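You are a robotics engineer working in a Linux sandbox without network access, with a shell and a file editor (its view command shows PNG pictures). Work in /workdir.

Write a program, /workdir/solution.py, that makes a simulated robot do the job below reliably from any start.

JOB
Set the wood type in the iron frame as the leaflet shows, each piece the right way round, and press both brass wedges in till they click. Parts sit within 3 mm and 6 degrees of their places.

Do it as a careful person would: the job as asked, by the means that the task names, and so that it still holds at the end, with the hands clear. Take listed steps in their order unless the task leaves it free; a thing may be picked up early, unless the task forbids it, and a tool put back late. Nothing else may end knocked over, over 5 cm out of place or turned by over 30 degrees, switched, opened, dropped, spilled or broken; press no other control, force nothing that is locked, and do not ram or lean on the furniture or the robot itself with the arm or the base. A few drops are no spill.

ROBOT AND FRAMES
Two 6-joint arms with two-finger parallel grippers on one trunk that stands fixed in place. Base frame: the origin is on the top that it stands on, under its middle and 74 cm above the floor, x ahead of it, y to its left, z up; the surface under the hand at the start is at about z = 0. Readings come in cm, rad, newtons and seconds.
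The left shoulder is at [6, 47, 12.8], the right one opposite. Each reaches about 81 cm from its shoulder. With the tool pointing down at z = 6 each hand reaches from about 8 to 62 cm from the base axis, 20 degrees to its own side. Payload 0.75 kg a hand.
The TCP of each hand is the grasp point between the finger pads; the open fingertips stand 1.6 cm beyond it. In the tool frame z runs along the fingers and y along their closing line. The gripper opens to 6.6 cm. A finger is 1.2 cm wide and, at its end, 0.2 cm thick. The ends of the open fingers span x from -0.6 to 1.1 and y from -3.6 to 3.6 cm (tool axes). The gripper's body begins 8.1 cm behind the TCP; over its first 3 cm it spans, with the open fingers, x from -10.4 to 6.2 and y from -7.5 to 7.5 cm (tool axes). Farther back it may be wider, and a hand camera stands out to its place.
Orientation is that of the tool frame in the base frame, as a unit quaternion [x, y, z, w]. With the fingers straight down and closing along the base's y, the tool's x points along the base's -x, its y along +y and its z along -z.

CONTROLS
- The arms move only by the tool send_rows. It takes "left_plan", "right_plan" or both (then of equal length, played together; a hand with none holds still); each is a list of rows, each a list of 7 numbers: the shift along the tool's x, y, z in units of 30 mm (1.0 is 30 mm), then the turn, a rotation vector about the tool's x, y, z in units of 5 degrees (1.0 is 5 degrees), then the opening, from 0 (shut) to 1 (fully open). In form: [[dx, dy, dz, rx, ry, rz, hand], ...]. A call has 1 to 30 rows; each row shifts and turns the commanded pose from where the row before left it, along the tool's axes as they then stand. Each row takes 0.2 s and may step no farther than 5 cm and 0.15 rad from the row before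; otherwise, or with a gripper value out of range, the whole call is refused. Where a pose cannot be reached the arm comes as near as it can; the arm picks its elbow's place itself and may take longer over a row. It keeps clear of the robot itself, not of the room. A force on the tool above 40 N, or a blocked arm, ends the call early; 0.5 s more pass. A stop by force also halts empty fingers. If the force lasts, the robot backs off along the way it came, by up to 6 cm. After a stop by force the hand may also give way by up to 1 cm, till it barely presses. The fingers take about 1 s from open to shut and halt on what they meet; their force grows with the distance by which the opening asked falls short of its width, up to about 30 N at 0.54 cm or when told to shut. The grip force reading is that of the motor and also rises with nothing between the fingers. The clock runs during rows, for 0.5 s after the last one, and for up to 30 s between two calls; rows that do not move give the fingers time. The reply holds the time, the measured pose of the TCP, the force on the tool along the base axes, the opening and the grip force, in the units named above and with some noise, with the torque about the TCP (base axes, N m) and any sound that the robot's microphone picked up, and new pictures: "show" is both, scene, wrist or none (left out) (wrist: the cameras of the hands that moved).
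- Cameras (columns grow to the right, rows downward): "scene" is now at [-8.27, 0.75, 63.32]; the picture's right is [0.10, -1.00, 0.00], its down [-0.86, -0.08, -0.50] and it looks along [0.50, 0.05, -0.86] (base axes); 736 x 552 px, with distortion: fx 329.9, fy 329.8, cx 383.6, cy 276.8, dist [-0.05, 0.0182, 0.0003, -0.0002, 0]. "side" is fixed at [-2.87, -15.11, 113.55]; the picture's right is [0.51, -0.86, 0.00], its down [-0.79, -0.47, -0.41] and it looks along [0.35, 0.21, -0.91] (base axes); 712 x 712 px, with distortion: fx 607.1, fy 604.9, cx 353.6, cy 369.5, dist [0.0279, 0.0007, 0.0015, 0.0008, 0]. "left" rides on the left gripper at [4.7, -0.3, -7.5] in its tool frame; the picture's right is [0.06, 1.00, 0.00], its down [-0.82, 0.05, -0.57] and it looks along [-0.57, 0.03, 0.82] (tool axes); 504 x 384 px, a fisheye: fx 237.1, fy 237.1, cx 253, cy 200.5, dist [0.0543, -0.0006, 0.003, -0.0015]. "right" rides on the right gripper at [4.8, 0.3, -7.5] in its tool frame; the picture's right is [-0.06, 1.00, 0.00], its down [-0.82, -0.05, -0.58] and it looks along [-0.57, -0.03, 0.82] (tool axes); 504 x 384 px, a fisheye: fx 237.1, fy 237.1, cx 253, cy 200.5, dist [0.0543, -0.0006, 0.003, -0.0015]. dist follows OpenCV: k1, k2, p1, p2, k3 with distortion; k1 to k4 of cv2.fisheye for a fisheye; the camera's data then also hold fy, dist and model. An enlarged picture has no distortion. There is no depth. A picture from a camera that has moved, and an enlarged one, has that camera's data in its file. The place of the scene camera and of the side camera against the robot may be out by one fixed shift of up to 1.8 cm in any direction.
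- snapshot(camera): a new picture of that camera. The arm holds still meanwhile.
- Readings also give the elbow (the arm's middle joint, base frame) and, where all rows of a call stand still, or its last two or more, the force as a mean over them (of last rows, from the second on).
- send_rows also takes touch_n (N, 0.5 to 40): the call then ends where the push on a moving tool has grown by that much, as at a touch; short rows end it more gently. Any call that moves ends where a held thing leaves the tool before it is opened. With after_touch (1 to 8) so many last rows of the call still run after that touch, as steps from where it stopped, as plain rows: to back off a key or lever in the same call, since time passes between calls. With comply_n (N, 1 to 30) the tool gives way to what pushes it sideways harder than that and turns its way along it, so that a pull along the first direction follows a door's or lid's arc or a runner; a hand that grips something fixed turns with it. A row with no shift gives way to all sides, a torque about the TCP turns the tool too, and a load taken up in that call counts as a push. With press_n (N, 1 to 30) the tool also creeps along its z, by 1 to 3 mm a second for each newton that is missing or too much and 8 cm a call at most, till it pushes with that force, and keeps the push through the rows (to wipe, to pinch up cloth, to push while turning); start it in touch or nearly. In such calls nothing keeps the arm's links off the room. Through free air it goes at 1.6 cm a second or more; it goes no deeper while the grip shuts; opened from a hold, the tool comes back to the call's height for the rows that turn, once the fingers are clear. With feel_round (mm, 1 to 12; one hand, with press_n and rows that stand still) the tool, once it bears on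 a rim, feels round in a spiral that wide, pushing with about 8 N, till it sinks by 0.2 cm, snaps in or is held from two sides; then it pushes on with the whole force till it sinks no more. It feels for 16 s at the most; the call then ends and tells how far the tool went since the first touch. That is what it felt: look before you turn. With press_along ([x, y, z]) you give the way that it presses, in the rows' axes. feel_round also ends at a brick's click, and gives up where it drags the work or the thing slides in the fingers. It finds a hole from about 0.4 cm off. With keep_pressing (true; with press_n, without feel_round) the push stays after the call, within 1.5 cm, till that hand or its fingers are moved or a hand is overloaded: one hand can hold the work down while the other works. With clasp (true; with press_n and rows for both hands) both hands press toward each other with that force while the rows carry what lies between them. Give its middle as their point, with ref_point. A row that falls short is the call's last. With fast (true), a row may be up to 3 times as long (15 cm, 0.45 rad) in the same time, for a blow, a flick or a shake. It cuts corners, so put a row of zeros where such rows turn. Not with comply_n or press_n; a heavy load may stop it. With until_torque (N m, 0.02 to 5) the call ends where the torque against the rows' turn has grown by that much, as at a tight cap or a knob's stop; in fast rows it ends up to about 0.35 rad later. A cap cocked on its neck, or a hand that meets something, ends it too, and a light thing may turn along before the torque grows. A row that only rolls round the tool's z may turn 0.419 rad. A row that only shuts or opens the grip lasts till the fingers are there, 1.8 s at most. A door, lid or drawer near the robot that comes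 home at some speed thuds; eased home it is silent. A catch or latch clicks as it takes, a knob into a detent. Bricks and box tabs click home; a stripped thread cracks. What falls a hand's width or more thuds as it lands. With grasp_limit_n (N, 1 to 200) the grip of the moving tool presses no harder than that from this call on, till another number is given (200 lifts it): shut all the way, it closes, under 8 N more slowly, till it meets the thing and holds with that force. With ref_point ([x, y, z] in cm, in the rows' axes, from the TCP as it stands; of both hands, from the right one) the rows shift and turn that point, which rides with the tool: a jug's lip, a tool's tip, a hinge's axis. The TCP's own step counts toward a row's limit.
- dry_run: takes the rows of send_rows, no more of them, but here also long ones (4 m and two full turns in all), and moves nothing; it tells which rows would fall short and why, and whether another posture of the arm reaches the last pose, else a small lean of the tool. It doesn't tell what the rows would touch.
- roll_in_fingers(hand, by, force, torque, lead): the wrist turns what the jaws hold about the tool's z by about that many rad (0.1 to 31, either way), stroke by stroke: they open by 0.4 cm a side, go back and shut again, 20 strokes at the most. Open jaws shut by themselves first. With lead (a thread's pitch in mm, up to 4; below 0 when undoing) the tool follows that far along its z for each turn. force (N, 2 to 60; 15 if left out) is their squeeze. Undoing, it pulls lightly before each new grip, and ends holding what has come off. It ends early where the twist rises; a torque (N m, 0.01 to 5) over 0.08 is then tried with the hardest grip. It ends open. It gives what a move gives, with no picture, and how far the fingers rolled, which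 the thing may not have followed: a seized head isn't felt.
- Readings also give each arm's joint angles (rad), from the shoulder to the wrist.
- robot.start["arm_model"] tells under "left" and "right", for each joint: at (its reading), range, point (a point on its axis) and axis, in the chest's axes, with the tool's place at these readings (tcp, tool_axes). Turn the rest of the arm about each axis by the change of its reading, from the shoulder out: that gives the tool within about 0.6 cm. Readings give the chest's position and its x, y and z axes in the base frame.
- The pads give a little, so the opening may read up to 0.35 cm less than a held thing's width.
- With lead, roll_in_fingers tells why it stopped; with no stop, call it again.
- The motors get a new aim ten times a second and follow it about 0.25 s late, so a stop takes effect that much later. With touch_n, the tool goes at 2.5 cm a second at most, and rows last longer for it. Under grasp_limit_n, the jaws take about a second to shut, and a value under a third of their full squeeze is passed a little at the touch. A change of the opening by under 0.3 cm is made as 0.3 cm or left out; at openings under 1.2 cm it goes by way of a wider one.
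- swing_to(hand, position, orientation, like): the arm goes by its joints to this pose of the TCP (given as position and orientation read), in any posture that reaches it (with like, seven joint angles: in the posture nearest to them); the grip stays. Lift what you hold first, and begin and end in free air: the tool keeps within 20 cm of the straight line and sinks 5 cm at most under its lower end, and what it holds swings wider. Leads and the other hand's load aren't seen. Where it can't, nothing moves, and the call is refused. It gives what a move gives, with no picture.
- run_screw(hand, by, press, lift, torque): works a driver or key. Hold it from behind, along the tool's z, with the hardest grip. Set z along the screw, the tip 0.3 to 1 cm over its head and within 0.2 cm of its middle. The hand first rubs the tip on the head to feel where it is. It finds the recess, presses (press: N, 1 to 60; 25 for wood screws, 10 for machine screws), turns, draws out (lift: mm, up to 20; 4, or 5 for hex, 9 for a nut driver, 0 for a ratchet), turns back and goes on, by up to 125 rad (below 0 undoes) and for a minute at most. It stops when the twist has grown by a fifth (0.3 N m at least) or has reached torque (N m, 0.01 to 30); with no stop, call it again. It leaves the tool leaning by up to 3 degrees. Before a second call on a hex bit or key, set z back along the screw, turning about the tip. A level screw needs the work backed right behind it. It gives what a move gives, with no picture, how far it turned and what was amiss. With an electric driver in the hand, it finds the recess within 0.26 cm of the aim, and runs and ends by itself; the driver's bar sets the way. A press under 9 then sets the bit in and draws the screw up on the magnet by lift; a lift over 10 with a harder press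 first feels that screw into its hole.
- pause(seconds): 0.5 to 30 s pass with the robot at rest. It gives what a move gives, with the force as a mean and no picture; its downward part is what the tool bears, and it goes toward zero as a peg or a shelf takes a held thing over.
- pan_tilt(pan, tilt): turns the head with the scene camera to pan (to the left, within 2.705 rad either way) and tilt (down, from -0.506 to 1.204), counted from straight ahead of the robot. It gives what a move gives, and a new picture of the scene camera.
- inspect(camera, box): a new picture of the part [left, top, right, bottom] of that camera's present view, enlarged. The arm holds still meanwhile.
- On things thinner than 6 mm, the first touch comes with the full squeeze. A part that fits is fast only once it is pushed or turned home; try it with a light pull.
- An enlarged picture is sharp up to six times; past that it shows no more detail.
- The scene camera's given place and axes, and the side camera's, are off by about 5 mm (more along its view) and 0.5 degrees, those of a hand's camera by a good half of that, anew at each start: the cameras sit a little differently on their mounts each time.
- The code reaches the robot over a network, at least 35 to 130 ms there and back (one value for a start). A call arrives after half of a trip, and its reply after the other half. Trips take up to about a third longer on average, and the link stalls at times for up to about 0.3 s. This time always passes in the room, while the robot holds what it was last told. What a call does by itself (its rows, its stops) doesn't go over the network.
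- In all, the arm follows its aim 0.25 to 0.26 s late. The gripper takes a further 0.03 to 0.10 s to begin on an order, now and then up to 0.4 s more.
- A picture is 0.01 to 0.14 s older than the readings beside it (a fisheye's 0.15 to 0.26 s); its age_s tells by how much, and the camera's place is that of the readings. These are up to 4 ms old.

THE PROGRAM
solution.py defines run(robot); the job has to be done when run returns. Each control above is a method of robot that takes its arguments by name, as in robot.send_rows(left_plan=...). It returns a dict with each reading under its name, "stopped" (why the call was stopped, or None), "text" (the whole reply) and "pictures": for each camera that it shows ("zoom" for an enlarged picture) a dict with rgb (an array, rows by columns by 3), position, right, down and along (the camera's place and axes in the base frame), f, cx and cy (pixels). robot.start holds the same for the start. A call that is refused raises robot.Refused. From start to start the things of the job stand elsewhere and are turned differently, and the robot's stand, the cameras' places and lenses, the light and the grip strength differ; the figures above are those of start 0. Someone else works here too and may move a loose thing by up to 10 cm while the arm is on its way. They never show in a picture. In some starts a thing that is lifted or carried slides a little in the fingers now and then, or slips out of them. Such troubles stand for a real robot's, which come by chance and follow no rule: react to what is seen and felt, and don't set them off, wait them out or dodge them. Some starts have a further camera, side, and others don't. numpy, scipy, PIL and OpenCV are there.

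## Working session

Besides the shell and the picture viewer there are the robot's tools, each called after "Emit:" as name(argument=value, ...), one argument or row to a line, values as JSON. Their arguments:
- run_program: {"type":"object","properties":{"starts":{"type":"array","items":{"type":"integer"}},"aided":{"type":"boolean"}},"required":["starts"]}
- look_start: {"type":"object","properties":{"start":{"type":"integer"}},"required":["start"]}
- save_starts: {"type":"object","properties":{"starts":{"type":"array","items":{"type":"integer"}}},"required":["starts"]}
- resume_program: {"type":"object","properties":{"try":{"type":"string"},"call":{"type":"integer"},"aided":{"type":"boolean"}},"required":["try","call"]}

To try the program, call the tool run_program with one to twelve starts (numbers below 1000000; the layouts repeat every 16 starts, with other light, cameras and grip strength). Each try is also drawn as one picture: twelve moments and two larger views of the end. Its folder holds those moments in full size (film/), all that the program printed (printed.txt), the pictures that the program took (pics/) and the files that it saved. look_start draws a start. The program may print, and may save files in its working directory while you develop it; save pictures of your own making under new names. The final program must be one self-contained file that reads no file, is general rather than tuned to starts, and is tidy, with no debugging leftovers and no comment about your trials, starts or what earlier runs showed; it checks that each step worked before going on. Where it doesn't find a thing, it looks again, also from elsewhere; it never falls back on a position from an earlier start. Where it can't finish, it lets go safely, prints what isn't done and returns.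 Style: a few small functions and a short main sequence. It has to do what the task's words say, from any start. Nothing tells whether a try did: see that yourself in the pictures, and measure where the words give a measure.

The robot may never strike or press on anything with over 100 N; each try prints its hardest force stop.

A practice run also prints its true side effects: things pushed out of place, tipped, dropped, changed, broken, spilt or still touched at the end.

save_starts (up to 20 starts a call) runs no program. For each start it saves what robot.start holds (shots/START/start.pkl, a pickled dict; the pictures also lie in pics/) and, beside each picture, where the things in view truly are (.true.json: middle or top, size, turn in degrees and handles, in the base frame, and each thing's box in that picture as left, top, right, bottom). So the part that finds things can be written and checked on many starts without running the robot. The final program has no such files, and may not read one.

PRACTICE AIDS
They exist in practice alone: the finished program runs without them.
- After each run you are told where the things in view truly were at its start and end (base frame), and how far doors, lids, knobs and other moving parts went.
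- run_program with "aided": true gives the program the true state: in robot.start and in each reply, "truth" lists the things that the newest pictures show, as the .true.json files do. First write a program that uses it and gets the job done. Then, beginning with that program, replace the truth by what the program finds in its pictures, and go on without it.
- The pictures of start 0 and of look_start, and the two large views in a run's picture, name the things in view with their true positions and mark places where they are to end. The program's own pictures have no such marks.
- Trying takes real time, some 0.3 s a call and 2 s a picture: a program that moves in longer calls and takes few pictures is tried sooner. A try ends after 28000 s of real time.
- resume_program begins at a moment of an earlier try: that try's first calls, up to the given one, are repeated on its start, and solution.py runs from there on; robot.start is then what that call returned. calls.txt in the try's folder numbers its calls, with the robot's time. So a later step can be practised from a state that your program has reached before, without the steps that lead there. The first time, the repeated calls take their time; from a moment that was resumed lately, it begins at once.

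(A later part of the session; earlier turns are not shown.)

```bash
cd /workdir && cat src/h_actions.py
```

```text
# ---------------------------------------------------------------- moving about and looking

CALIBRATION_VIEWS = ((0, 0, 25), (70, 0, 21), (140, -20, 19), (30, -30, 19), (-40, 0, 17), (-90, -20, 19),
                     (-140, -20, 19), (0, 0, 17))  # the hand's turn and lean in degrees, and its distance
SEARCH_SPOTS = ((26, 64), (42, 52), (30, 30), (44, 20), (20, 8), (42, 0))  # on each arm's own side


def home(arm):
    return pose((26, arm.shoulder[1] * 0.93, 32), DOWN)


def park(bench, arm):
    """Take the arm up and aside, out of the way of the other arm and the head's view."""
    if arm.parked:
        return
    rise(arm)
    end, up = arm.joints_for(home(arm)), arm.joints_for(raised(arm.pose, max(0, 25 - arm.pose[2, 3])))
    path = None if bench.heights is None else route(bench, arm, end)
    arm.follow(path or arm.line(arm.aim, up, 3) + arm.line(up, end, 3))
    arm.parked = True


def rise(arm):
    T = arm.hand(arm.aim)
    if T[2, 3] < carry_height(arm.held) - 0.3:
        arm.glide(raised(T, carry_height(arm.held) - T[2, 3]), step=1.0)


def travel(bench, arm, T):
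    park(bench, bench.other(arm))
    go(bench, arm, T)


def go(bench, arm, T):
    """Take the hand to pose T round all that stands on the table."""
    rise(arm)
    path = route(bench, arm, arm.joints_for(T))
    if path is None:
        raise Trouble(f'the {arm.side} arm has no free way')
    arm.follow(path)
    if np.linalg.norm(arm.miss()) > 1.5:
        arm.start_afresh()
        raise Trouble(f'the {arm.side} arm did not get where it was sent')


def lower(arm, T):
    """Come down to pose T, which should be in free air."""
    if np.abs(arm.joints_for(T) - arm.aim).max() > 0.6:
        raise Trouble(f'the {arm.side} hand would have to swing round too low down')
    arm.glide(T)
    if arm.miss()[2] < 0.9 or arm.force[2] < 5:
        arm.settle()
    if arm.miss()[2] > 0.5:
        arm.start_afresh()
        raise Trouble(f'the {arm.side} hand met something on its way down')


def fit_frame(bench, arm, view, angle=0.0):
    """Fit the frame in a view from the hand that may point `angle` off; None if it can't be made out."""
    camera = arm.camera(view)
    others = view.fingers + bench.bodies(camera) + ([(arm.held.cover, inv(arm.mount) @ arm.hold)] if arm.held else [])
    if angle:
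        fit = search(view, FRAME, inv(camera) @ bench.frame, angle, [20 * angle] * 3 + [1.5 * angle] * 3, others)
    else:
        fit = Fit(view, FRAME, inv(camera) @ bench.frame, [0.15] * 3 + [0.008] * 3, others, reaches=(5, 4, 3, 2, 2))
    trace('frame', arm.side, fit.share, fit.count, untwist(inv(bench.frame) @ camera @ fit.pose) * [1, 1, 1, 57, 57, 57])  #D
    keep('frame', fit.pose)  #D
    return fit if fit.share > 0.55 and fit.count > 50 else None


def sight_frame(bench, arm, views, angle=0.0):
    """Learn the arm's errors from views of the frame."""
    for view in views:
        fit = fit_frame(bench, arm, view, angle)
        if fit:
            arm.note(view.joints, fit)
    arm.learn(bench.frame)


def sight_fingers(arm):
    """Find where the hand's camera sits from how it sees the fingertips; whether they were made out."""
    shape, expected = fingertips(arm.width), inv(arm.mount)
    lens, steps = View(arm.robot.start['pictures'][arm.side]), np.linspace(-1, 1, 21)
    view = arm.look(lens.box_round(apply(expected, shape.corners) * (1.15, 1.15, 1), 0.3))
    view.fingers = []
    poses = [pose(shift) @ expected for shift in product(steps, steps, (-0.5, 0, 0.5))]
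    T = poses[Edges(view, shape, expected).scores(np.array(poses), 4).argmax()]
    fit = Fit(view, shape, T, [0.5] * 3 + [0.002] * 3, reaches=(14, 8, 5, 3, 2, 2))
    trace('fingers', arm.side, fit.share, untwist(inv(fit.pose) @ expected))  #D
    if fit.share > 0.6:
        arm.mount = inv(fit.pose)
    return fit.share > 0.6


def hover(bench, arm, spot, yaw, lean, distance):
    """Take the hand to where its camera looks at a spot, if there is room; whether it went."""
    outward = math.atan2(*(spot - arm.shoulder)[1::-1])
    turn = rot('z', outward + np.radians(yaw)) @ DOWN @ rot('y', -np.radians(lean))
    T = pose(spot - turn @ (arm.mount[:3, 3] + distance * arm.mount[:3, 2]), turn)
    if not bench.allows(arm, arm.joints_for(T), FULL_WIDTH, bench.obstacles(), finger_gap=1.5):
        return False
    travel(bench, arm, T)
    return True


def calibrate(bench, arm):
    """Learn where the fingers truly are by looking at them and at the frame from several sides."""
    inward = (arm.shoulder - bench.frame[:3, 3]) * (1, 1, 0)
    spot, fingers_seen, views = bench.frame[:3, 3] + max(5, np.linalg.norm(inward) - 56) * unit(inward), False, []
    arm.set_fingers(4.5)
    for angles in CALIBRATION_VIEWS:
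        if hover(bench, arm, spot, *angles):
            fingers_seen = fingers_seen or sight_fingers(arm)
            if fingers_seen:
                views.append(arm.look())
                sight_frame(bench, arm, views[-1:], 0.14 if len(arm.sightings) < 2 else 0.08)
    arm.sightings = []
    sight_frame(bench, arm, views)
    if len(arm.sightings) < 4:
        raise Trouble(f'the {arm.side} hand could not make out the frame')
    arm.calibrated = True


def search_by_hand(bench):
    """Look for the pieces that the head cannot see with the hands' cameras."""
    for arm, (x, y) in product(bench.arms, SEARCH_SPOTS):
        arm.opening = FULL_WIDTH
        if bench.missing() and hover(bench, arm, np.array([x, y * np.sign(arm.shoulder[1]), 0]), 0, -15, 26):
            view = arm.look()
            for close_up in bench.scan(view, arm.camera(view)):
                bench.recognise(*close_up, ALL_RESTS, 0.6)


def sight_piece(bench, arm, piece, slide, needed=0.5, doubt=None):
    """Fit a resting piece that may be `slide` off; its pose is corrected if the fit has the share that is `needed`."""
    view, T = arm.look(), piece.pose
    camera, places = arm.camera(view), apply(T, piece.hull)[:, :2]
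    others = view.fingers + bench.bodies(camera, piece, frame=True)
    chart = Chart(view, camera, places.min(0) - slide, places.max(0) + slide, 7, level=T[2, 3])
    turns = np.arange(-4, 5) * (0.02 if piece.long else 0.08)
    slid = chart.match(piece.shape, [swivelled(T, turn) for turn in turns])[2]
    lift = 0.15 if piece.kind in ('block', 'strip') else 0.03
    T, fit = fit_resting(view, camera, piece, [T, slid], others, doubt, lift)
    trace('piece', piece.name, fit.share, fit.count, fit.ends, T[:3, 3], T[:3, 3] - piece.pose[:3, 3])  #D
    keep('piece', piece.name, fit.pose)  #D
    if piece.shows_in(fit, needed):
        piece.pose = T
    return fit


def views_round(bench, piece):
    """Views of a piece from several sides, with their cameras' poses, as far as the hands can get there."""
    spot = piece.pose[:3, 3]
    for arm in sorted(bench.arms, key=lambda arm: np.linalg.norm(arm.shoulder - spot)):
        arm.opening = FULL_WIDTH
        for yaw in (0, 60, -60, 120, -120):
            if any(hover(bench, arm, spot, yaw, lean, 17 + 4 * piece.long) for lean in (0, -15, -30)):
                view = arm.look()
                yield view, arm.camera(view)


def fit_all_round(bench, piece, T, charts):
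    """Fit a piece in each of some charts in turn; how well their edges and colours show it and agree, and its pose."""
    scores = []
    for chart in charts:
        others = chart.view.fingers + bench.bodies(chart.camera, piece, frame=True)
        P, fit = fit_resting(chart.view, chart.camera, piece, [T], others)
        jump = max(0, np.linalg.norm(P[:3, 3] - T[:3, 3]) - 0.2) * bool(scores)
        scores.append(0.4 * (fit.merit - 0.3 * jump) + 0.6 * chart.share(piece.shape, P))
        T = P
    return np.mean(scores), T


def examine(bench, piece):
    """Where it is in doubt on which face a piece lies, and on what, tell that from several sides."""
    if piece.pose is None:
        raise Trouble(f'the {piece.name} was not found')
    if (lies_flat(piece, piece.pose) and not piece.suspect) or (bench.is_set(piece) and piece.kind != 'wedge'):
        return
    points, poses = apply(piece.pose, piece.shape.corners), [piece.pose]
    charts = [Chart(*seen, points.min(0)[:2] - 4, points.max(0)[:2] + 4, 7, level=piece.pose[2, 3])
              .blank(bench.known(but=piece)) for seen in islice(views_round(bench, piece), 3)]
    if not charts:
        return
    for rest in ALL_RESTS[piece.kind]:
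        T = charts[0].match_piece(piece, [rest], max(0, points[:, 2].min()))[2]
        for turn in np.arange(0, 2 * np.pi, np.pi / 2 if abs(rest[2, 0]) > 0.5 else np.pi):
            poses += bench.ways_to_lie(piece, swivelled(T, turn), charts[0])
    results = [fit_all_round(bench, piece, T, charts) for T in poses]
    trace('examined', piece.name, len(charts), *(f'{s:.2f}{T[2, :].round(2)}' for s, T in sorted(results, key=lambda r: -r[0])[:5]))  #D
    score, T = max(results, key=lambda result: result[0] + 0.02 * lies_flat(piece, result[1]))
    if score < 0.3:
        raise Trouble(f'the {piece.name} is not where it was')
    piece.pose = fit_all_round(bench, piece, T, charts)[1]
    truth(bench, bench.arms[0], piece)  #D


def check_there(piece, fit, needed):
    """Only its ends tell if a long piece was moved along itself; where they don't show, the head is asked twice."""
    if not piece.shows_in(fit, needed) or (piece.long and fit.ends < 0.15 and len(piece.failed) < 2):
        raise Trouble(f'the {piece.name} is not where it was')


def sight_held(bench, arm, view):
    """Find how the held piece now sits between the fingers; whether it was made out.

    A plain stick's slide along itself looks like a tilt, and so does a wedge's tilt like a slide."""
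    piece, wedge = arm.held, arm.held.kind == 'wedge'
    shape = piece.in_hand if abs(arm.hold[2, 2]) > 0.6 else piece.shape
    others = [] if wedge else view.fingers + bench.bodies(arm.camera(view), frame=True, sticks=True)
    across, gripped = np.abs(arm.hold[1, :3]).round(), inv(arm.mount) @ arm.first_hold
    plain, slide = piece.kind == 'stick', dict(block=0.3, stick=0.08).get(piece.kind, 0.15)
    spread = np.r_[np.where(across + (plain, 0, 0), 0.04, slide), 0.006 + (0 if wedge else 0.01) * across]
    fit = Fit(view, shape, gripped, spread, others, reaches=(8, 6, 4, 2, 2))
    if fit.share < 0.7:
        shifts = product([0] if plain else np.arange(-1.5, 1.6, 0.15), np.arange(0, 1.1, 0.15))
        turns = [0] if wedge else np.arange(-0.45, 0.46, 0.015 if piece.long else 0.075)
        slips = np.array([pose((x, 0, z), rot('y', turn)) for (x, z), turn in product(shifts, turns)])
        slips = inv(arm.mount) @ slips @ arm.first_hold
        scores = Edges(view, shape, gripped, others).scores(slips, 3)
        slipped = Fit(view, shape, slips[scores.argmax()], spread, others)
        trace('   slip?', fit.share, fit.count, slipped.share, slipped.count)  #D
        if slipped.count > fit.count and slipped.share > max(0.5, fit.share + 0.14):
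            fit, arm.first_hold = slipped, arm.mount @ slipped.pose
    trace('held', piece.name, fit.share, fit.count, untwist(inv(gripped) @ fit.pose) * [1, 1, 1, 57, 57, 57])  #D
    keep('held', piece.name, fit.pose)  #D
    if piece.shows_in(fit, 0.4):
        arm.hold = arm.mount @ fit.pose
    return piece.shows_in(fit, 0.4)


# ---------------------------------------------------------------- handling the pieces

def grasp(arm, piece, grip, hold):
    """Shut the fingers on a piece that is at pose `hold` in the hand's axes."""
    opening, width = arm.opening, grip_width(piece, grip)
    arm.set_fingers(0)
    trace('gripped', piece.name, arm.width, width, untwist(hold @ grip) * [1, 1, 1, 57, 57, 57])  #D
    if not width - 0.5 < arm.width < width + 0.25:
        arm.set_fingers(opening)
        raise Trouble(f'the fingers missed the {piece.name}')
    arm.hold = arm.first_hold = pose(hold[:3, 3] * (1, 0, 1), inv(grip)[:3, :3])
    arm.held, piece.pose = piece, None


def pick(bench, piece, move):
    """Look at a piece from above and again from close by, take it and lift it; false if it lies another way round."""
    arm, before = move.arm, piece.pose
    arm.opening, above = move.opening, carried(piece.pose @ move.grip)
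    if lean_of(above) > 0.5 and bench.allows(arm, arm.joints_for(plumb(above)), arm.opening, bench.obstacles()):
        above = plumb(above)
    travel(bench, arm, above)
    check_there(piece, sight_piece(bench, arm, piece, 2.5, doubt=None if piece.suspect else 0.15), 0.5)
    if (piece.pose[:3, :3] * before[:3, :3]).sum() < 2.5:
        return False
    leaning = lean_of(piece.pose @ move.grip) > lean_of(above) + 0.1
    if leaning:
        travel(bench, arm, carried(piece.pose @ move.grip))
    lower(arm, raised(piece.pose @ move.grip, 1.4))
    check_there(piece, sight_piece(bench, arm, piece, 0.8, needed=0.7 if leaning else 0.5), 0.35 if leaning else 0.5)
    lower(arm, piece.pose @ move.grip)
    grasp(arm, piece, move.grip, inv(arm.pose) @ piece.pose)
    rise(arm)
    return True


def let_go(arm, spare):
    piece = arm.held
    piece.pose, arm.held = levelled(piece, arm.pose @ arm.hold), None
    arm.set_fingers(arm.width + spare)
    arm.aim = arm.joints


def set_down(arm):
    """Lower the held piece straight down till it rests on the table or on something else, and let go."""
    while arm.held:
        foot = apply(arm.hand(arm.aim) @ arm.hold, arm.held.shape.corners)[:, 2].min()
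        if foot < -0.05 or arm.miss()[2] > 0.5:
            return let_go(arm, 1.2)
        arm.glide(raised(arm.hand(arm.aim), -min(0.5, foot + 0.1)), step=0.3)


def put_down(bench, arm, T):
    """Lay the held piece on the table at pose T."""
    piece = arm.held
    travel(bench, arm, carried(T @ inv(arm.hold), piece))
    sight_held(bench, arm, arm.look())
    lower(arm, raised(T @ inv(arm.hold), 0.8))
    set_down(arm)
    piece.pose = raised(piece.pose, -apply(piece.pose, piece.shape.corners)[:, 2].min())
    rise(arm)


def lay_aside(bench, arm):
    """Put down what the hand holds, if it still does."""
    piece = arm.held
    if piece is None:
        return
    arm.set_fingers(0)
    if arm.width < grip_width(piece, inv(arm.hold)) - 0.6:
        arm.held = None
        return
    rise(arm)
    obstacles = bench.obstacles()
    for rest in USUAL_RESTS[piece.kind] + ON_SIDE + ALL_RESTS[piece.kind]:
        for T in free_poses(bench, piece, rest, obstacles) if points_down(pose(turn=rest) @ inv(arm.hold)) else ():
            if room_for(bench, arm, raised(T @ inv(arm.hold), 0.6), arm.width + 1.2, obstacles):
                return put_down(bench, arm, T)
    raise Trouble(f'there is no room to put the {piece.name} down')


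def hand_over(grip, bench, giver, T):
    """Hold the piece at pose T in the air, take it there with the other hand, and lay it down with that."""
    piece, taker = giver.held, bench.other(giver)
    travel(bench, giver, T @ inv(giver.hold))
    if not sight_held(bench, giver, giver.look()):
        raise Trouble(f'the {piece.name} cannot be made out in the hand')
    lower(giver, T @ inv(giver.hold))
    taker.opening = grip_width(piece, grip) + 2.5
    go(bench, taker, T @ grip @ BACK)
    try:
        lower(taker, T @ grip)
        grasp(taker, piece, grip, inv(taker.pose) @ giver.pose @ giver.hold)
        giver.held = None
        giver.set_fingers(giver.width + 2.5)
    finally:
        empty = giver if taker.held else taker
        empty.glide(empty.pose @ BACK)
    lay_aside(bench, taker)


def on_the_way(piece, seat, way, forward, aside, height, tilt=0.0):
    """A pose of a piece near its seat: shifted along itself (`way` tells which end leads), aside, raised and tilted."""
    turn = Rotation.from_rotvec(way * tilt * piece.goal[:3, 1]).as_matrix() @ seat[:3, :3]
    foot = seat[:3, 3] * (1, 1, 0) + way * forward * piece.goal[:3, 0] + (0, aside, height)
    return pose(foot, turn) @ pose((0, 0, piece.size[2] / 2))


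def entry(bench, piece, seat, way):
    """The steps, for `on_the_way`, that lead a piece to its seat: first in free air, then along the walls.

    A piece that fits closely between two walls goes in with one end first, is slid to that wall and levelled."""
    if piece.kind == 'block':
        neighbour = bench.pieces[bench.pieces.index(piece) - 1]
        least = 0 if neighbour.long else max(0, (inv(bench.frame) @ neighbour.pose - neighbour.goal)[0, 3])
        gap = way * min(least + 0.9, (least + HALF_X - seat[0, 3] - piece.size[0] / 2) / 2)
        return [(gap, 0, TYPE_HEIGHT + 0.5), (gap, 0, WALL + 0.35)], [(gap, 0, 0.25), (-0.25 * way, 0, 0.25)]
    if piece.kind == 'wedge':
        tilt = math.asin(1.1 / piece.size[0])
        return ([(-0.45, 0, TYPE_HEIGHT + 0.9, tilt), (-0.45, 0, WALL + 0.9, tilt)],
                [(-0.45, 0, WALL, tilt), (0.35, 0, WALL, tilt), (0.3, 0, WALL - 0.55), (0.1, 0, 0.5)])
    aside = -np.sign(seat[1, 3]) if abs(seat[1, 3]) > 3 else 0
    return [(-1.5, aside, WALL + 1.9, 0.1)], [(-1.5, aside, 1.15, 0.1), (0.45, aside, 0.4), (0, aside, 0.2),
                                              (0, -0.2 * aside, 0.15), (0, -0.1 * aside, -0.05)]


def feel_for_wall(bench, arm, T, forward):
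    """Slide the held piece on from pose T, 1.5 cm short of a wall, till it stops; that tells how it is held."""
    for distance in np.arange(1.0, 3.6, 0.5):
        arm.glide(pose(distance * forward) @ T @ inv(arm.hold), step=0.4)
        lag = -arm.miss() @ forward
        trace('   wall?', distance, lag, arm.force)  #D
        if lag > 0.42:
            arm.hold = arm.first_hold = inv(arm.pose) @ pose((1.5 - distance + lag) * forward) @ arm.pose @ arm.hold
            return
    raise Trouble(f'the {arm.held.name} did not meet the wall of the frame')


def hemmed_in(arm, backward):
    """Whether the held piece's trailing end has dropped behind its wall, so that the piece can't be drawn back."""
    T = arm.pose
    arm.glide(pose(backward) @ T, step=0.4)
    lag = -arm.miss() @ backward
    trace('   hemmed in?', lag, arm.force)  #D
    arm.glide(T, step=0.4)
    return lag > 0.5


def try_entry(bench, arm, seat, way):
    """Lead the held piece into the frame; whether it got down to its seat."""
    piece = arm.held
    free, touching = ([bench.frame @ on_the_way(piece, seat, way, *step) for step in steps]
                      for steps in entry(bench, piece, seat, way))
    travel(bench, arm, carried(free[0] @ inv(arm.hold), piece))
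    if not sight_held(bench, arm, arm.look()):
        raise Trouble(f'the {piece.name} cannot be made out in the hand')
    lower(arm, free[0] @ inv(arm.hold))
    view = arm.look()
    sight_held(bench, arm, view)
    sight_frame(bench, arm, [view])
    for T in free:
        lower(arm, T @ inv(arm.hold))
    for T in touching:
        arm.glide(T @ inv(arm.hold), step=0.4)
        trace('touch', untwist(inv(T) @ arm.pose @ arm.hold)[3:] * 57, (inv(bench.frame) @ arm.pose @ arm.hold)[:3, 3] - seat[:3, 3], 'aim', (inv(bench.frame) @ T)[:3, 3] - seat[:3, 3], arm.force, arm.joints[2])  #D
        truth(bench, arm, piece)  #D
        if piece.long and T is touching[0]:
            feel_for_wall(bench, arm, T, way * bench.frame[:3, 0])
    height = (inv(bench.frame) @ arm.pose @ arm.hold)[2, 3] - piece.goal[2, 3]
    if piece.long and 0.3 < height < 1.1:
        return hemmed_in(arm, -way * bench.frame[:3, 0])
    return height < dict(wedge=1.1, block=0.7).get(piece.kind, 0.45)


def insert(bench, arm, T):
    """Set the held piece on its seat in the frame, at pose T, and see that it is there."""
    piece, seat = arm.held, inv(bench.frame) @ T
    way = np.sign((piece.goal[:3, 0] @ (seat @ inv(arm.hold))[:3, :3]) @ (-1, 1, 0))
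    if not any(try_entry(bench, arm, seat, way * end) for end in (1, -1, 1)):
        raise Trouble(f'the {piece.name} does not go into the frame')
    let_go(arm, 0.6)
    piece.pose[2, 3] = STONE_TOP + piece.goal[2, 3]
    rise(arm)
    seen = piece.shows_in(sight_piece(bench, arm, piece, 1.2, needed=0.35), 0.35)
    trace('in frame', piece.name, untwist(inv(piece.goal) @ inv(bench.frame) @ piece.pose) * [1, 1, 1, 57, 57, 57])  #D
    truth(bench, arm, piece)  #D
    if not (seen and bench.is_set(piece)):
        raise Trouble(f'the {piece.name} was not seen in its place')


def bare_hand(bench, poses):
    """The arm and the half turn about z with which shut fingers best reach poses given in the frame's axes."""
    choices = []
    for arm, turn, lean in product(bench.arms, (np.eye(4), HALF_TURN), np.radians([0, 10, 20])):
        outward = unit((bench.frame[:3, 3] - arm.shoulder) * (1, 1, 0))
        tipped = Rotation.from_rotvec(lean * np.cross(outward, (0, 0, 1))).as_matrix()
        hands = [pose((bench.frame @ T)[:3, 3], tipped @ (bench.frame @ T @ turn)[:3, :3]) for T in poses]
        joints = [arm.joints_for(T) for T in hands + [carried(hands[0])]]
        if all(arm.reaches(q) and bench.allows(arm, q, 0, bench.obstacles(), finger_gap=-2) for q in joints):
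            cost = strain(arm, hands[0]) + 0.3 * arm.parked + 0.05 * abs(joints[0][5] - arm.aim[5])
            choices.append((cost, arm, hands))
    if not choices:
        raise Trouble('no hand reaches into the frame')
    return min(choices, key=lambda choice: choice[0])[1:]


def reach_in(bench, points, way):
    """Bring shut fingers, closing along `way`, over the first of some points in the frame; the hand's poses at them."""
    arm, hands = bare_hand(bench, [grip_pose(point, way, (0, 0, -1)) for point in points])
    arm.opening = 0.0
    travel(bench, arm, carried(hands[0]))
    sight_frame(bench, arm, [arm.look()])
    return arm, hands


def push(bench, pieces, start, end):
    """Close pieces up by pushing them along the stone, with shut fingertips, from one point of the frame to another."""
    save_state(bench)  #D
    step = (start, *(piece.moves for piece in pieces))
    if step in bench.done:
        return
    start, end = np.array(start), np.array(end)
    way = unit((end - start) * (1, 1, 0))
    points = [(*start[:2], TYPE_HEIGHT + 0.3), start, end, end - 0.5 * way]
    arm, (above, first, last, back) = reach_in(bench, points, way)
    lower(arm, above)
    lower(arm, raised(first, 0.6))
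    arm.glide(first, last, step=0.3)
    short = (end - (inv(bench.frame) @ arm.pose)[:3, 3]) @ way
    trace('pushed', (inv(bench.frame) @ arm.pose)[:3, 3], end, arm.force, short)  #D
    arm.glide(back, step=0.3)
    rise(arm)
    if short > 0.85:
        raise Trouble(f'the {pieces[0].name} does not close up')
    bench.done.add(step)
    for piece in pieces:
        piece.pose = bench.frame @ piece.goal
        truth(bench, arm, piece)  #D


def bear_down(bench, arm, wedge):
    """From just above a wedge, press harder and harder till a click is heard; where the fingertips got to."""
    down = arm.pose[2, :3] * -1
    for force in (6, 14, 21, 28):
        arm.send([[0] * 7] * 12, press_n=force, press_along=list(down))
        tips = (inv(bench.frame) @ arm.pose)[:3, 3]
        trace('press', force, tips, arm.force, 'snap' * arm.click)  #D
        if arm.click or tips[2] > wedge.size[2] + 0.5:
            break
    arm.send([[*(-0.3 * down), 0, 0, 0, 0]] * 4)
    arm.start_afresh()
    return tips


def press(bench, wedge):
    """Press a wedge down till it clicks; as the arm gives way sideways under the load, later tries allow for that."""
    save_state(bench)  #D
    arm, (above,) = reach_in(bench, [(*wedge.goal[:2, 3], wedge.size[2] + 0.8)], wedge.goal[:3, 1])
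    for _ in range(3):
        lower(arm, above)
        tips = bear_down(bench, arm, wedge)
        truth(bench, arm, wedge)  #D
        if bench.heard_click():
            bench.done.add(wedge.name)
            return rise(arm)
        if tips[2] > wedge.size[2] + 0.5:
            break
        above = pose(bench.frame[:3, :2] @ np.clip(wedge.goal[:2, 3] - tips[:2], -0.25, 0.25)) @ above
    rise(arm)
    wedge.pose, wedge.suspect = None, True
    raise Trouble(f'the {wedge.name} did not click')


# ---------------------------------------------------------------- the job

def move_piece(bench, piece, aside=False):
    """Make the next move with a piece; one that fails is remembered."""
    if piece.moves >= MOST_MOVES:
        raise Trouble(f'the {piece.name} has been moved too often')
    move = next_move(bench, piece, aside)
    trace('MOVE', piece.name, move.arm.side, 'final' if move.finish is insert else move.target[:3, 3], move.cost, move.opening,  #D
          np.degrees(lean_of(piece.pose @ move.grip)), np.degrees(lean_of(move.target @ move.grip)))  #D
    try:
        taken = pick(bench, piece, move)
        piece.moves += 1
        if taken:
            move.finish(bench, move.arm, move.target)
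    except Trouble:
        piece.failed, piece.suspect = piece.failed + [move], True
        raise


def clear_frame(bench, but):
    """Take to the table whatever else has fallen onto the frame."""
    for piece in bench.pieces:
        if piece is not but and bench.is_astray(piece):
            piece.suspect = True
            examine(bench, piece)
            if bench.is_astray(piece):
                move_piece(bench, piece, aside=True)


def set_piece(bench, piece):
    """Bring a piece into the frame, by way of the table if it has to be turned or to change hands."""
    save_state(bench)  #D
    examine(bench, piece)
    while not bench.is_set(piece):
        clear_frame(bench, but=piece)
        move_piece(bench, piece)
        if not bench.is_set(piece):
            examine(bench, piece)


def clear_hands(bench):
    for arm in bench.arms:
        lay_aside(bench, arm)
    for arm in bench.arms:
        park(bench, arm)


def get_ready(bench):
    """Empty and park the hands, find everything, and get to know the arms."""
    clear_hands(bench)
    if bench.heights is None:
        bench.map_table()
    bench.survey()
    for arm in bench.arms:
        if not arm.calibrated:
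            calibrate(bench, arm)
            trace('errors', np.degrees(arm.errors[:6]), arm.errors[6:9], np.degrees(arm.errors[9:12]))  #D
    search_by_hand(bench)


def confirm(bench, pieces, is_right):
    """Check from the head, with the hands out of the way, that pieces are where they belong."""
    clear_hands(bench)
    bench.check_frame()
    for piece in pieces:
        if not is_right(piece):
            raise Trouble(f'the {piece.name} is not seen in its place')


def set_type(bench):
    """The leaflet's steps; those that are done already are passed over."""
    strip, far_stick, near_stick, *blocks, long_wedge, short_wedge = bench.pieces
    set_piece(bench, strip)
    set_piece(bench, far_stick)
    push(bench, [far_stick, strip], (0, -0.9, 0.7), (0, 1.9, 0.7))
    for piece in [near_stick] + blocks:
        set_piece(bench, piece)
    push(bench, [near_stick] + blocks, (0, -5.78, 1.0), (0, -4.4, 0.8))
    push(bench, blocks[::-1], (11.1, -0.2, 1.2), (10.0, -0.2, 1.2))
    confirm(bench, bench.pieces[:-2], bench.is_set)
    for wedge in (long_wedge, short_wedge):
        if wedge.name not in bench.done:
            set_piece(bench, wedge)
            press(bench, wedge)
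    confirm(bench, bench.pieces, bench.sits_true)


def give_up(bench):
    """Leave the hands empty and clear, and say what is left to do."""
    for arm in bench.arms:
        for step in (partial(lay_aside, bench), set_down, partial(park, bench)):
            try:
                step(arm)
            except Exception as trouble:
                print(f'Trouble in clearing the {arm.side} hand: {trouble}.')
    for piece in bench.pieces:
        if not bench.sits_true(piece):
            print(f'Not done: the {piece.name} is not in its place.')
        elif piece.kind == 'wedge' and piece.name not in bench.done:
            print(f'Not done: the {piece.name} was not heard to click.')


def run(robot):
    bench, troubles = Bench(robot), Counter()
    while max(troubles.values(), default=0) < 4 and sum(troubles.values()) < 30:
        try:
            get_ready(bench)
            set_type(bench)
            return print('The type is set, and both wedges have clicked.')
        except Exception as trouble:
            print(f'Looking again, because {trouble}.')
            trace('TROUBLE', trouble)  #D
            isinstance(trouble, Trouble) or __import__('traceback').print_exc(file=__import__('sys').stdout)  #D
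            troubles[str(trouble), sum(map(bench.is_set, bench.pieces))] += 1
    give_up(bench)
```

```bash
cd /workdir && cat src/g_planning.py src/f_bench.py
```

```text
# ---------------------------------------------------------------- choosing grips and routes

CARRY_HEIGHT, HANDOVER_HEIGHT = 7.0, 16.0  # of the fingertips over the table
MOST_MOVES = 12  # of one piece
RELAY_COST = 2.8  # of an extra move, on the scale of `strain`
HALF_TURN, BACK = flat(0, 0, 0, np.pi), pose((0, 0, -5))
Move = namedtuple('Move', 'cost arm grip opening target finish')


def grip_pose(point, closing, approach):
    return pose(point, np.column_stack([np.cross(closing, approach), closing, approach]))


def grip_width(piece, grip):
    return np.abs(grip[:3, 1]) @ piece.size


def lean_of(T):
    return math.acos(np.clip(-T[2, 2], -1, 1))


def plumb(T):
    """The hand's pose T turned about its closing line till the fingers point down."""
    return grip_pose(T[:3, 3], unit(T[:3, 1] * (1, 1, 0)), (0, 0, -1))


def carry_height(piece):
    return CARRY_HEIGHT + 2 * bool(piece and piece.long)


def carried(T, piece=None):
    return raised(T, max(2.0, carry_height(piece) - T[2, 3]))


def setting_grips(piece):
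    """The hand's poses, in the piece's axes, that leave room to set the piece in the frame."""
    if piece.kind == 'wedge':
        for side, lean in product((1, -1), np.radians([0, 20, -20, 40, -40, 45, -45])):
            grip = grip_pose((0, 0, 0.3), (side, 0, 0), rot('x', lean) @ (0, 0, -1))
            if grip[2, 0] > -0.4:
                yield grip
        return
    height = dict(stick=0.55, strip=1.3, block=1.15)[piece.kind] - piece.size[2] / 2
    places = (0, 3, -3) if piece.long else (0,)
    for side, lean, x in product((1, -1), np.radians([0, 11, -11, 22, -22, 33, -33]), places):
        yield grip_pose((x, 0, height + 0.5 * abs(math.sin(lean))), (0, side, 0), rot('y', lean) @ (0, 0, -1))


def loose_grips(piece):
    """The hand's poses, in the piece's axes, for moving the piece on the table or rolling it onto another face."""
    for axis, side, quarter, lean in product(range(3), (1, -1), range(4), (0, 19, 38, 52, 71)):
        approach = rot('xyz'[axis], np.radians(90 * quarter + lean)) @ np.eye(3)[axis - 1]
        for x in (0, 3, -3, 6, -6) if piece.long else (0,):
            if piece.size[axis] < 5.5:
                yield grip_pose((x, 0, 0) + 0.3 * approach, side * np.eye(3)[axis], approach)


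def strain(arm, T):
    """A cost for leaning the hand and stretching the arm."""
    return 2 * lean_of(T) + 12 * max(0, 1.2 - arm.joints_for(T)[2]) ** 2


def wariness(piece, arm, grip):
    """A cost for an arm, and more so for a grip, that has failed with the piece before."""
    return sum(0.5 + np.allclose(move.grip, grip) for move in piece.failed if move.arm is arm)


def points_down(T):
    return abs(T[2, 1]) < 0.45 and lean_of(T) < 0.95


def clears_table(T):
    return points_down(T) and apply(T, hand_points(FULL_WIDTH)[1])[:, 2].min() > 0.9


def room_for(bench, arm, T, opening, obstacles, gap=0.12):
    """Whether the hand can come down to pose T with this opening."""
    if not (points_down(T) and arm.reaches(arm.joints_for(T))):
        return False
    return all(bench.allows(arm, arm.joints_for(P), opening, obstacles, gap) for P in (T, raised(T, 1.5), carried(T)))


def opening_for(bench, arm, T, width, obstacles):
    """The widest useful opening with which the hand can come down to T, if any."""
    for spare in (1.6, 1.0, 0.6):
        if room_for(bench, arm, T, min(FULL_WIDTH, width + spare), obstacles):
            return min(FULL_WIDTH, width + spare)
    return None


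def ways_in(bench, piece, obstacles):
    """All the ways in which a hand can set the piece, as moves that are yet to be given an opening."""
    for arm, grip, turn in product(bench.arms, setting_grips(piece), [np.eye(4), HALF_TURN][:1 + piece.symmetric]):
        seat = bench.frame @ piece.seat @ turn
        joints = arm.joints_for(seat @ grip)
        spare = abs(joints[5]) < 2.8 and joints[2] > 0.62
        if spare and room_for(bench, arm, seat @ grip, grip_width(piece, grip) + 0.4, obstacles, gap=-0.1):
            yield Move(strain(arm, seat @ grip) + 0.2 * abs(grip[0, 3]), arm, grip, None, seat, insert)


def side_grips(bench, arm, piece, T, rest, obstacles):
    """Grips that suit a piece on a given face, and keep the hand on its own side when the piece is at pose T."""
    points, side = np.vstack(hand_points(FULL_WIDTH)), np.sign(arm.shoulder[1])
    for grip in loose_grips(piece):
        if lean_of(pose(turn=rest) @ grip) < 0.7 and (side * apply(T @ grip, points)[:, 1]).min() > 2.5:
            if all(bench.allows(arm, arm.joints_for(T @ P), FULL_WIDTH, obstacles) for P in (grip, grip @ BACK)):
                yield grip


def ways_to_roll(bench, piece, obstacles):
    """The ways to roll a long piece a quarter turn nearer to upright: each hand turns it by half of that."""
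    now = levelled(piece, piece.pose)[:3, :3]
    for rest, way, x, arm in product([UPRIGHT] if quarter_turns(now) == 1 else ON_SIDE, (1, -1), (22, 28), bench.arms):
        along, up, taker = (way, 0, 0), unit(now[2] + rest[2]), bench.other(arm)
        T = pose((x, 0, HANDOVER_HEIGHT), np.array([np.cross(along, up), along, up]))
        takes = list(side_grips(bench, taker, piece, T, rest, obstacles))
        for grip, take in product(side_grips(bench, arm, piece, T, now, obstacles), takes):
            yield Move(strain(arm, T @ grip) + strain(taker, T @ take), arm, grip, None, T, partial(hand_over, take))


def direct_move(bench, piece, at, ways, obstacles):
    """The best of some ways, sorted by cost, that can begin with the piece at pose `at`, if any."""
    moves = []
    for way in ways:
        if moves and way.cost > min(move.cost for move in moves):
            break
        arm, T, width = way.arm, at @ way.grip, grip_width(piece, way.grip)
        opening = opening_for(bench, arm, T, width, obstacles)
        if opening:
            roll = abs(arm.joints_for(T)[5] - arm.joints_for(way.target @ way.grip)[5])
            cost = way.cost + 0.3 * strain(arm, T) + 0.05 * roll + 0.5 * (width + 1.6 - opening)
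            moves.append(way._replace(cost=cost, opening=opening))
    return min(moves, key=lambda move: move.cost, default=None)


def free_poses(bench, piece, rest, obstacles):
    """Poses on a given face on the open table; first those with ample room, and of these those near the frame."""
    for room, spots in ((2.5, product(range(14, 45, 5), range(-44, 45, 4))),
                        (1.2, product(range(12, 50, 4), range(-63, 64, 3)))):
        halo = np.vstack([piece.hull + shift for shift in np.r_[np.eye(3), -np.eye(3)] * room])
        spots = sorted(spots, key=lambda spot: np.linalg.norm(spot - bench.frame[:2, 3] + (6, 0)))
        for (x, y), yaw in product(spots, np.radians([0, 90, 180, 270, 45, 135, 225, 315])):
            T = resting(piece, rest, x, y, yaw)
            points = apply(T, halo) * (1, 1, 0) + (0, 0, 1)
            if off_the_robot(points) and bench.in_the_open(points) and bench.clearance(points, obstacles) > 0.3:
                yield T


def quarter_turns(T):
    return int(round(1 - T[2, 2]))


def holds_on(bench, piece, at, grips, obstacles):
    """(cost, arm, grip, opening) for those grips with which a hand can take the piece at pose `at`."""
    for arm, grip in product(bench.arms, grips):
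        opening = opening_for(bench, arm, at @ grip, grip_width(piece, grip), obstacles)
        if opening:
            cost = strain(arm, at @ grip) + 0.2 * abs(grip[0, 3]) + wariness(piece, arm, grip)
            yield cost - 0.5 * (opening - grip_width(piece, grip)), arm, grip, opening


def relay_move(bench, piece, ways, obstacles):
    """The best move to a free spot from which the piece can go on in one of some ways.

    Failing that, one that turns it nearer to upright, or else one that brings it to where it can be so turned."""
    holds = sorted(holds_on(bench, piece, piece.pose, loose_grips(piece), obstacles), key=lambda hold: hold[0])
    now = levelled(piece, piece.pose)[:3, :3]
    better = [] if piece.long else ([], [UPRIGHT], ON_FLANK * (piece.kind == 'block') + ON_SIDE)[quarter_turns(now)]
    righting = [grip for grip in loose_grips(piece)
                if any(clears_table(resting(piece, rest, 0, 0, 0) @ grip) for rest in better)]
    for rest, grips in [(rest, []) for rest in [now] + better] + [(now, righting)]:
        moves = []
        for T in islice(free_poses(bench, piece, rest, obstacles), 800):
            onward = direct_move(bench, piece, T, ways, obstacles)
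            if onward or rest is not now or any(holds_on(bench, piece, T, grips, obstacles)):
                for cost, arm, grip, opening in holds:
                    if room_for(bench, arm, T @ grip, grip_width(piece, grip) + 1.0, obstacles):
                        cost += strain(arm, T @ grip) + (onward.cost if onward else 5) + 0.01 * len(moves)
                        moves.append(Move(cost, arm, grip, opening, T, put_down))
                        break
            if len(moves) > 25:
                break
        if moves:
            return min(moves, key=lambda move: move.cost)
    return None


def next_move(bench, piece, aside):
    """By way of the table if asked, if the piece lies askew, or if going straight on strains the arm much more."""
    obstacles = bench.obstacles(but=piece)
    ways = (ways_to_roll if piece.long and quarter_turns(piece.pose) else ways_in)(bench, piece, obstacles)
    ways = [way._replace(cost=way.cost + wariness(piece, way.arm, way.grip)) for way in ways]
    ways.sort(key=lambda way: way.cost)
    move = None if aside else direct_move(bench, piece, piece.pose, ways, obstacles)
    if move is None or not lies_flat(piece, piece.pose):
        move = relay_move(bench, piece, ways, obstacles) or move
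    elif move.cost > RELAY_COST and piece.moves < 2:
        relay = relay_move(bench, piece, ways, obstacles)
        move = relay if relay and relay.cost + RELAY_COST < move.cost else move
    if move is None:
        raise Trouble(f'no hand can get at the {piece.name}')
    return move


def route(bench, arm, end):
    """Joints along a free way to the joints `end`, if there is one."""
    start, obstacles = arm.aim, bench.obstacles(but=arm.held)
    load = apply(arm.hold, arm.held.hull) if arm.held else None
    opening = arm.width if arm.held else max(arm.width, arm.opening)

    def lifted(q, by):
        return np.r_[arm.joints_for(raised(arm.hand(q), by))[:5], q[5]]

    def over(x, y, z, q):
        return np.r_[arm.joints_for(pose((x, y, z), DOWN))[:5], q[5]]

    def length(stops):
        return sum(len(arm.line(a, b, 4)) + 3 for a, b in zip([start] + stops, stops + [end]))

    def detours():
        yield []
        yield from ([lifted(start, by), lifted(end, by)] for by in (2, 5))
        spots = list(product((20, 28, 36), np.sign(arm.shoulder[1]) * np.arange(0, 51, 10), (9, 15)))
        yield from sorted(([over(*spot, (start + end) / 2)] for spot in spots), key=length)
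        yield from sorted(([over(*spot, start), over(*spot, end)] for spot in spots), key=length)

    near = 0.05 + np.array([0.5 * (arm.hand(q)[2, 3] > CARRY_HEIGHT - 0.5) for q in (start, end)]).min()
    for stops in detours():
        path = [q for a, b in zip([start] + stops, stops + [end]) for q in arm.line(a, b, 3)]
        inner = [q for q in path if min(np.abs(q - start).max(), np.abs(q - end).max()) > 0.04]
        if all(bench.allows(arm, q, opening, obstacles, near, load) for q in inner):
            trace('route', arm.side, len(stops), len(path))  #D
            return path
    return None
# ---------------------------------------------------------------- the table and what stands on it

PANS, HEAD_TILT = (0.0, 0.6, -0.6), 1.0
MAP_LOW, MAP_HIGH, MAP_SCALE = (-10, -85), (85, 85), 3
CARD_SLOPE, CARD_HEIGHT, CLUTTER_HEIGHT = 3.0, 28.0, 2.5
FRAME_BOXES = np.array([(solid.corners.min(0), solid.corners.max(0)) for solid in FRAME.solids])


def off_the_robot(points):
    """Whether points keep off the trunk and the bases of the arms."""
    x, y, z = points.T
    return not ((np.hypot(x, y) < np.where(z < 4, 5.5, 4)) | ((np.hypot(x - 6, np.abs(y) - 47) < 8.5) & (z < 16))).any()


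class Bench:
    """All that is known of the table: the frame's pose, the pieces, and the heights of what is in the way."""

    def __init__(self, robot):
        self.robot, self.pieces = robot, leaflet_pieces()
        self.arms = [Arm(robot, side) for side in ('left', 'right')]
        self.frame, self.heights, self.mat, self.done = None, None, None, set()

    def other(self, arm):
        return self.arms[arm is self.arms[0]]

    def heard_click(self):
        """Whether a click has been heard since this was last asked."""
        heard = any(arm.click for arm in self.arms)
        for arm in self.arms:
            arm.click = False
        return heard

    def known(self, but=None):
        """The frame and the pieces that have been found, as (shape, pose)."""
        return [(FRAME, self.frame)] + [(p.shape, p.pose) for p in self.pieces if p.pose is not None and p is not but]

    def bodies(self, camera, but=None, frame=False, sticks=False):
        """What the known pieces may hide, and the frame and sticks if asked for, as (shape, pose) in camera axes."""
        known = [(p.shape if sticks and p.kind == 'stick' else p.cover, p.pose)
                 for p in self.pieces if p.pose is not None and p is not but]
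        return [(shape, inv(camera) @ T) for shape, T in known + [(FRAME, self.frame)] * frame]

    def on_stone(self, point, margin=0.0):
        low, high = FRAME_BOXES[0]
        xy = apply(inv(self.frame), (*point[:2], 0))[:2]
        return bool(((xy > low[:2] - margin) & (xy < high[:2] + margin)).all())

    def is_set(self, piece):
        """Whether a piece stands in the frame the right way round, near enough to be pushed to its place."""
        if piece.pose is None:
            return False
        at = inv(self.frame) @ piece.pose
        low, high = np.sort([piece.seat[:2, 3], piece.goal[:2, 3]], axis=0)
        near = ((at[:2, 3] > low - 0.9) & (at[:2, 3] < high + 0.9)).all() and abs(at[2, 3] - piece.goal[2, 3]) < 0.35
        turn = wrap(yaw_of(at) - yaw_of(piece.goal), np.pi if piece.symmetric else 2 * np.pi)
        return bool(near and at[2, 2] > 0.99 and abs(turn) < 0.2)

    def is_astray(self, piece):
        """Whether a piece lies on the frame or its stone, but not in its place."""
        return piece.pose is not None and self.on_stone(piece.pose[:3, 3]) and not self.is_set(piece)

    def sits_true(self, piece):
        """Whether a piece is within 3 mm and 6 degrees of its place; a stick is held there by its neighbours."""
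        if not self.is_set(piece):
            return False
        off = inv(piece.goal) @ inv(self.frame) @ piece.pose
        return piece.kind == 'stick' or (np.hypot(*off[:2, 3]) < 0.3 and abs(wrap(yaw_of(off), np.pi)) < np.radians(6))

    def scene_view(self, pan):
        """A view from the head, and the camera's pose as the frame in it tells."""
        view = View(self.robot.pan_tilt(pan=pan, tilt=HEAD_TILT)['pictures']['scene'])
        frame = self.frame
        if frame is None:
            turns = [flat(35, 0, STONE_TOP, yaw) for yaw in np.radians(np.arange(-135, -44, 3))]
            frame = Chart(view, view.pose, (5, -60), (70, 60), 2, level=STONE_TOP).match(FRAME, turns)[2]
        spread = [1.5, 1.5, 1.5, 0.015, 0.015, 0.03]
        fit = search(view, FRAME, inv(view.pose) @ frame, 0.03, spread, self.bodies(view.pose))
        trace('scene', pan, fit.share)  #D
        if fit.share < 0.5:
            return view, view.pose
        if self.frame is None:
            seen = view.pose @ fit.pose
            self.frame = flat(*seen[:2, 3], STONE_TOP, yaw_of(seen))
        return view, self.frame @ inv(fit.pose)

    def zoom(self, view, camera, low, high):
        corners = [(x, y, z) for x in (low[0], high[0]) for y in (low[1], high[1]) for z in (0, 3)]
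        box = view.box_round(apply(inv(camera), corners), 0.2)
        return View(self.robot.inspect(camera='scene', box=box)['pictures']['zoom'])

    def map_table(self):
        """Find the frame, and map the cards, which lean back from their feet, and the other clutter."""
        for pan in PANS + PANS[:1]:
            view, camera = self.scene_view(pan)
            if self.frame is not None and pan == 0:
                break
        if self.frame is None:
            raise Trouble('the iron frame was not found')
        chart = Chart(view, camera, MAP_LOW, MAP_HIGH, MAP_SCALE).blank(self.known())

        def broad(cells, size):
            square = np.ones((int(size * MAP_SCALE) | 1,) * 2)
            return cv2.morphologyEx(cells.astype(np.uint8), cv2.MORPH_OPEN, square) > 0

        clutter = broad(chart.chances[..., STONE:].sum(-1) > 0.5, 6.5)
        cards = clutter & broad(chart.chances[..., STONE] > 0.5, 1.5) & (chart.places[..., 0] > 30)
        behind = np.cumsum(np.maximum.accumulate(cards, axis=1), axis=1) / MAP_SCALE
        self.heights = np.maximum(np.minimum(behind * CARD_SLOPE, CARD_HEIGHT), clutter * CLUTTER_HEIGHT)
        places = chart.places[broad(chart.chances[..., TABLE] > 0.5, 3)][:, :2]
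        self.mat = places.min(0), places.max(0)

    def check_frame(self):
        """Forget the pose of any piece that should be in the frame and is not seen there; returns the close-up."""
        view, camera = self.scene_view(0)
        corners = apply(self.frame, FRAME.corners)[:, :2]
        low, high = corners.min(0), corners.max(0)
        view = self.zoom(view, camera, low, high)
        fit = Fit(view, FRAME, inv(camera) @ self.frame, [0.5] * 3 + [0.008] * 3, self.bodies(camera))
        camera, shares = self.frame @ inv(fit.pose), {}
        trace('check', fit.share, fit.count)  #D
        keep('frame', fit.pose)  #D
        for piece in sorted(filter(self.is_set, self.pieces), key=lambda piece: piece.kind == 'stick'):
            others = [(shape, inv(camera) @ T) for shape, T in self.known(but=piece)]
            piece.pose, seen = fit_resting(view, camera, piece, [piece.pose], others, doubt=0.15)
            shares[piece] = seen.share
            keep('piece', piece.name, seen.pose)  #D
        chart = Chart(view, camera, low, high, 7, level=STONE_TOP + BODY)
        depth, agreement = chart.compare(self.known())
        for piece, share in shares.items():
            shown = np.isfinite(depth) & (chart.compare([(piece.shape, piece.pose)])[0] == depth)
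            trace('   check', piece.name, share, agreement[shown].mean(), untwist(inv(piece.goal) @ inv(self.frame) @ piece.pose) * [1, 1, 1, 57, 57, 57])  #D
            if agreement[shown].sum() <= (1 - share) * shown.sum():
                piece.pose = None
        return view, camera, low, high

    def survey(self):
        """Find all pieces that are not in their places, from as many sides as it takes."""
        close_ups = [self.check_frame()]
        for piece in self.pieces:
            piece.pose = piece.pose if self.is_set(piece) else None
        self.recognise(*close_ups[0], USUAL_RESTS, 0.68)
        for pan in PANS:
            if self.missing():
                close_ups += self.scan(*self.scene_view(pan))
        for needed, close_up in product((0.6, 0.45), close_ups):
            self.recognise(*close_up, ALL_RESTS, needed)

    def scan(self, view, camera):
        """Try each patch of colour in a view for missing pieces that lie as usual; returns the close-ups."""
        close_ups, blobs = [], Chart(view, camera, MAP_LOW, MAP_HIGH, MAP_SCALE).blank(self.known()).blobs()
        for low, high, on_mat in sorted(blobs, key=lambda blob: -blob[2]):
            middle, low, high = (low + high) / 2, low - 2.5, high + 2.5
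            known = any(p.pose is not None and np.linalg.norm(p.pose[:2, 3] - middle) < 1.2 for p in self.pieces)
            on_table = (middle > self.mat[0] + 1).all() and (middle < self.mat[1] - 1).all()
            if self.missing() and on_table and not known and (on_mat > 0.25 or self.on_stone(middle, 3)):
                close_ups.append((view if view.fingers else self.zoom(view, camera, low, high), camera, low, high))
                self.recognise(*close_ups[-1], USUAL_RESTS, 0.68)
        return close_ups

    def missing(self):
        return [piece for piece in self.pieces if piece.pose is None]

    def recognise(self, view, camera, low, high, rests, needed):
        """Give a pose to each missing piece that an enlarged view shows between two corners."""
        chart = Chart(view, camera, low, high, 7).blank(self.known())
        floor = STONE_TOP * self.on_stone((low + high) / 2)
        while self.missing() and chart.coloured_area() > 4:
            fitting = [p for p in self.missing() if not p.long or max(high - low) > 18]
            for group in ([p for p in fitting if p.long], [p for p in fitting if not p.long]):
                finds = [(*chart.match_piece(p, rests[p.kind], floor), p) for p in group]
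                finds.sort(key=lambda find: (-find[0], abs((inv(self.frame) @ find[2] - find[3].goal)[1, 3])))
                trace('match', [(p.name, round(area, 1), round(share, 2)) for area, share, _, p in finds[:2]])  #D
                if finds and finds[0][1] > needed:
                    break
            else:
                return
            _, _, T, piece = finds[0]
            others = self.bodies(camera, frame=True)
            T, fit = fit_resting(view, camera, piece, [T], others, doubt=0)
            fits = [(T, fit) if abs(P[2, 3] - T[2, 3]) < 0.3 else fit_resting(view, camera, piece, [P], others)
                    for P in self.ways_to_lie(piece, T, chart)]
            T, fit = max(fits, key=lambda pair: pair[1].merit + 0.1 * lies_flat(piece, pair[0]))
            trace('   found', piece.name, T[:3, 3], T[2, :3], *[fit.merit for _, fit in fits])  #D
            if fit.merit < 0.35 * needed:
                return
            piece.pose, piece.suspect = T, piece.suspect or rests is ALL_RESTS
            chart.blank([(piece.shape, piece.pose)])

    def ways_to_lie(self, piece, T, chart):
        """The lowest and the highest pose in which a piece that looks level at T in a chart could be at rest."""
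        heights, sight = resting(piece, T[:3, :3], 0, 0, 0)[2, 3] + np.arange(0, 4.6, 0.25), chart.eye - T[:3, 3]
        known = self.known(but=piece)
        poses = [settled(piece, pose(sight * (z - T[2, 3]) / sight[2]) @ T, known) for z in heights]
        misses = np.abs([P[2, 3] - z for P, z in zip(poses, heights)])
        low, high = (poses[k] for k in np.flatnonzero(misses < misses.min() + 0.13)[[0, -1]])
        for P in [low, high][:1 + (high[2, 3] > low[2, 3] + 0.3)]:
            for _ in range(2 * (piece.long and not lies_flat(piece, P))):  # a slope looks like a turn
                P = chart.match(piece.shape, [swivelled(P, turn) for turn in np.arange(-0.2, 0.21, 0.025)])[2]
                P = settled(piece, levelled(piece, P), known)
            yield P

    def obstacles(self, but=None):
        """The frame's bars and the pieces as boxes: the inverse of each pose, and half of each size."""
        boxes = [(self.frame @ pose((low + high) / 2), (high - low) / 2) for low, high in FRAME_BOXES]
        boxes += [(p.pose, p.size / 2) for p in self.pieces if p.pose is not None and p is not but]
        return np.array([inv(T) for T, _ in boxes]), np.array([half for _, half in boxes])

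    def clearance(self, points, obstacles):
        """The least distance of points from the table and the boxes on it."""
        low = points[points[:, 2] < 8]
        if not len(low):
            return 3.0
        inverses, halves = obstacles
        return min(low[:, 2].min(), (np.abs(apply_all(inverses, low)) - halves[:, None]).max(-1).min())

    def in_the_open(self, points):
        """Whether points keep off the cards, the clutter and the sides of the table."""
        cells = np.clip((points[:, :2] - MAP_LOW) * MAP_SCALE, 0, np.array(self.heights.shape[::-1]) - 1).astype(int)
        (_, y, z), heights = points.T, self.heights[cells[:, 1], cells[:, 0]]
        return not (((heights > 0) & (z < heights + 0.5)) | (y < self.mat[0][1]) | (y > self.mat[1][1] + 5)).any()

    def allows(self, arm, q, opening, obstacles, finger_gap=0.12, load=None):
        """Whether the arm may stand at these joints; `load` holds points of a carried piece, in the hand's axes."""
        if not arm.reaches(q):
            return False
        T = arm.hand(q)
        fingers, body = (apply(T, points) for points in hand_points(round(opening, 1)))
        if load is not None:
            fingers = np.vstack([fingers, apply(T, load)])
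        forearm = np.linspace(apply(T, (0, 0, -HAND)), arm.elbow(q), 6)
        points = np.vstack([fingers, body, forearm - (0, 0, 4)])
        return (np.hypot(*forearm[:, :2].T).min() > 9 and off_the_robot(apply(inv(arm.base), points))
                and self.in_the_open(points) and self.clearance(fingers, obstacles) > finger_gap
                and self.clearance(body, obstacles) > 0.8)
```

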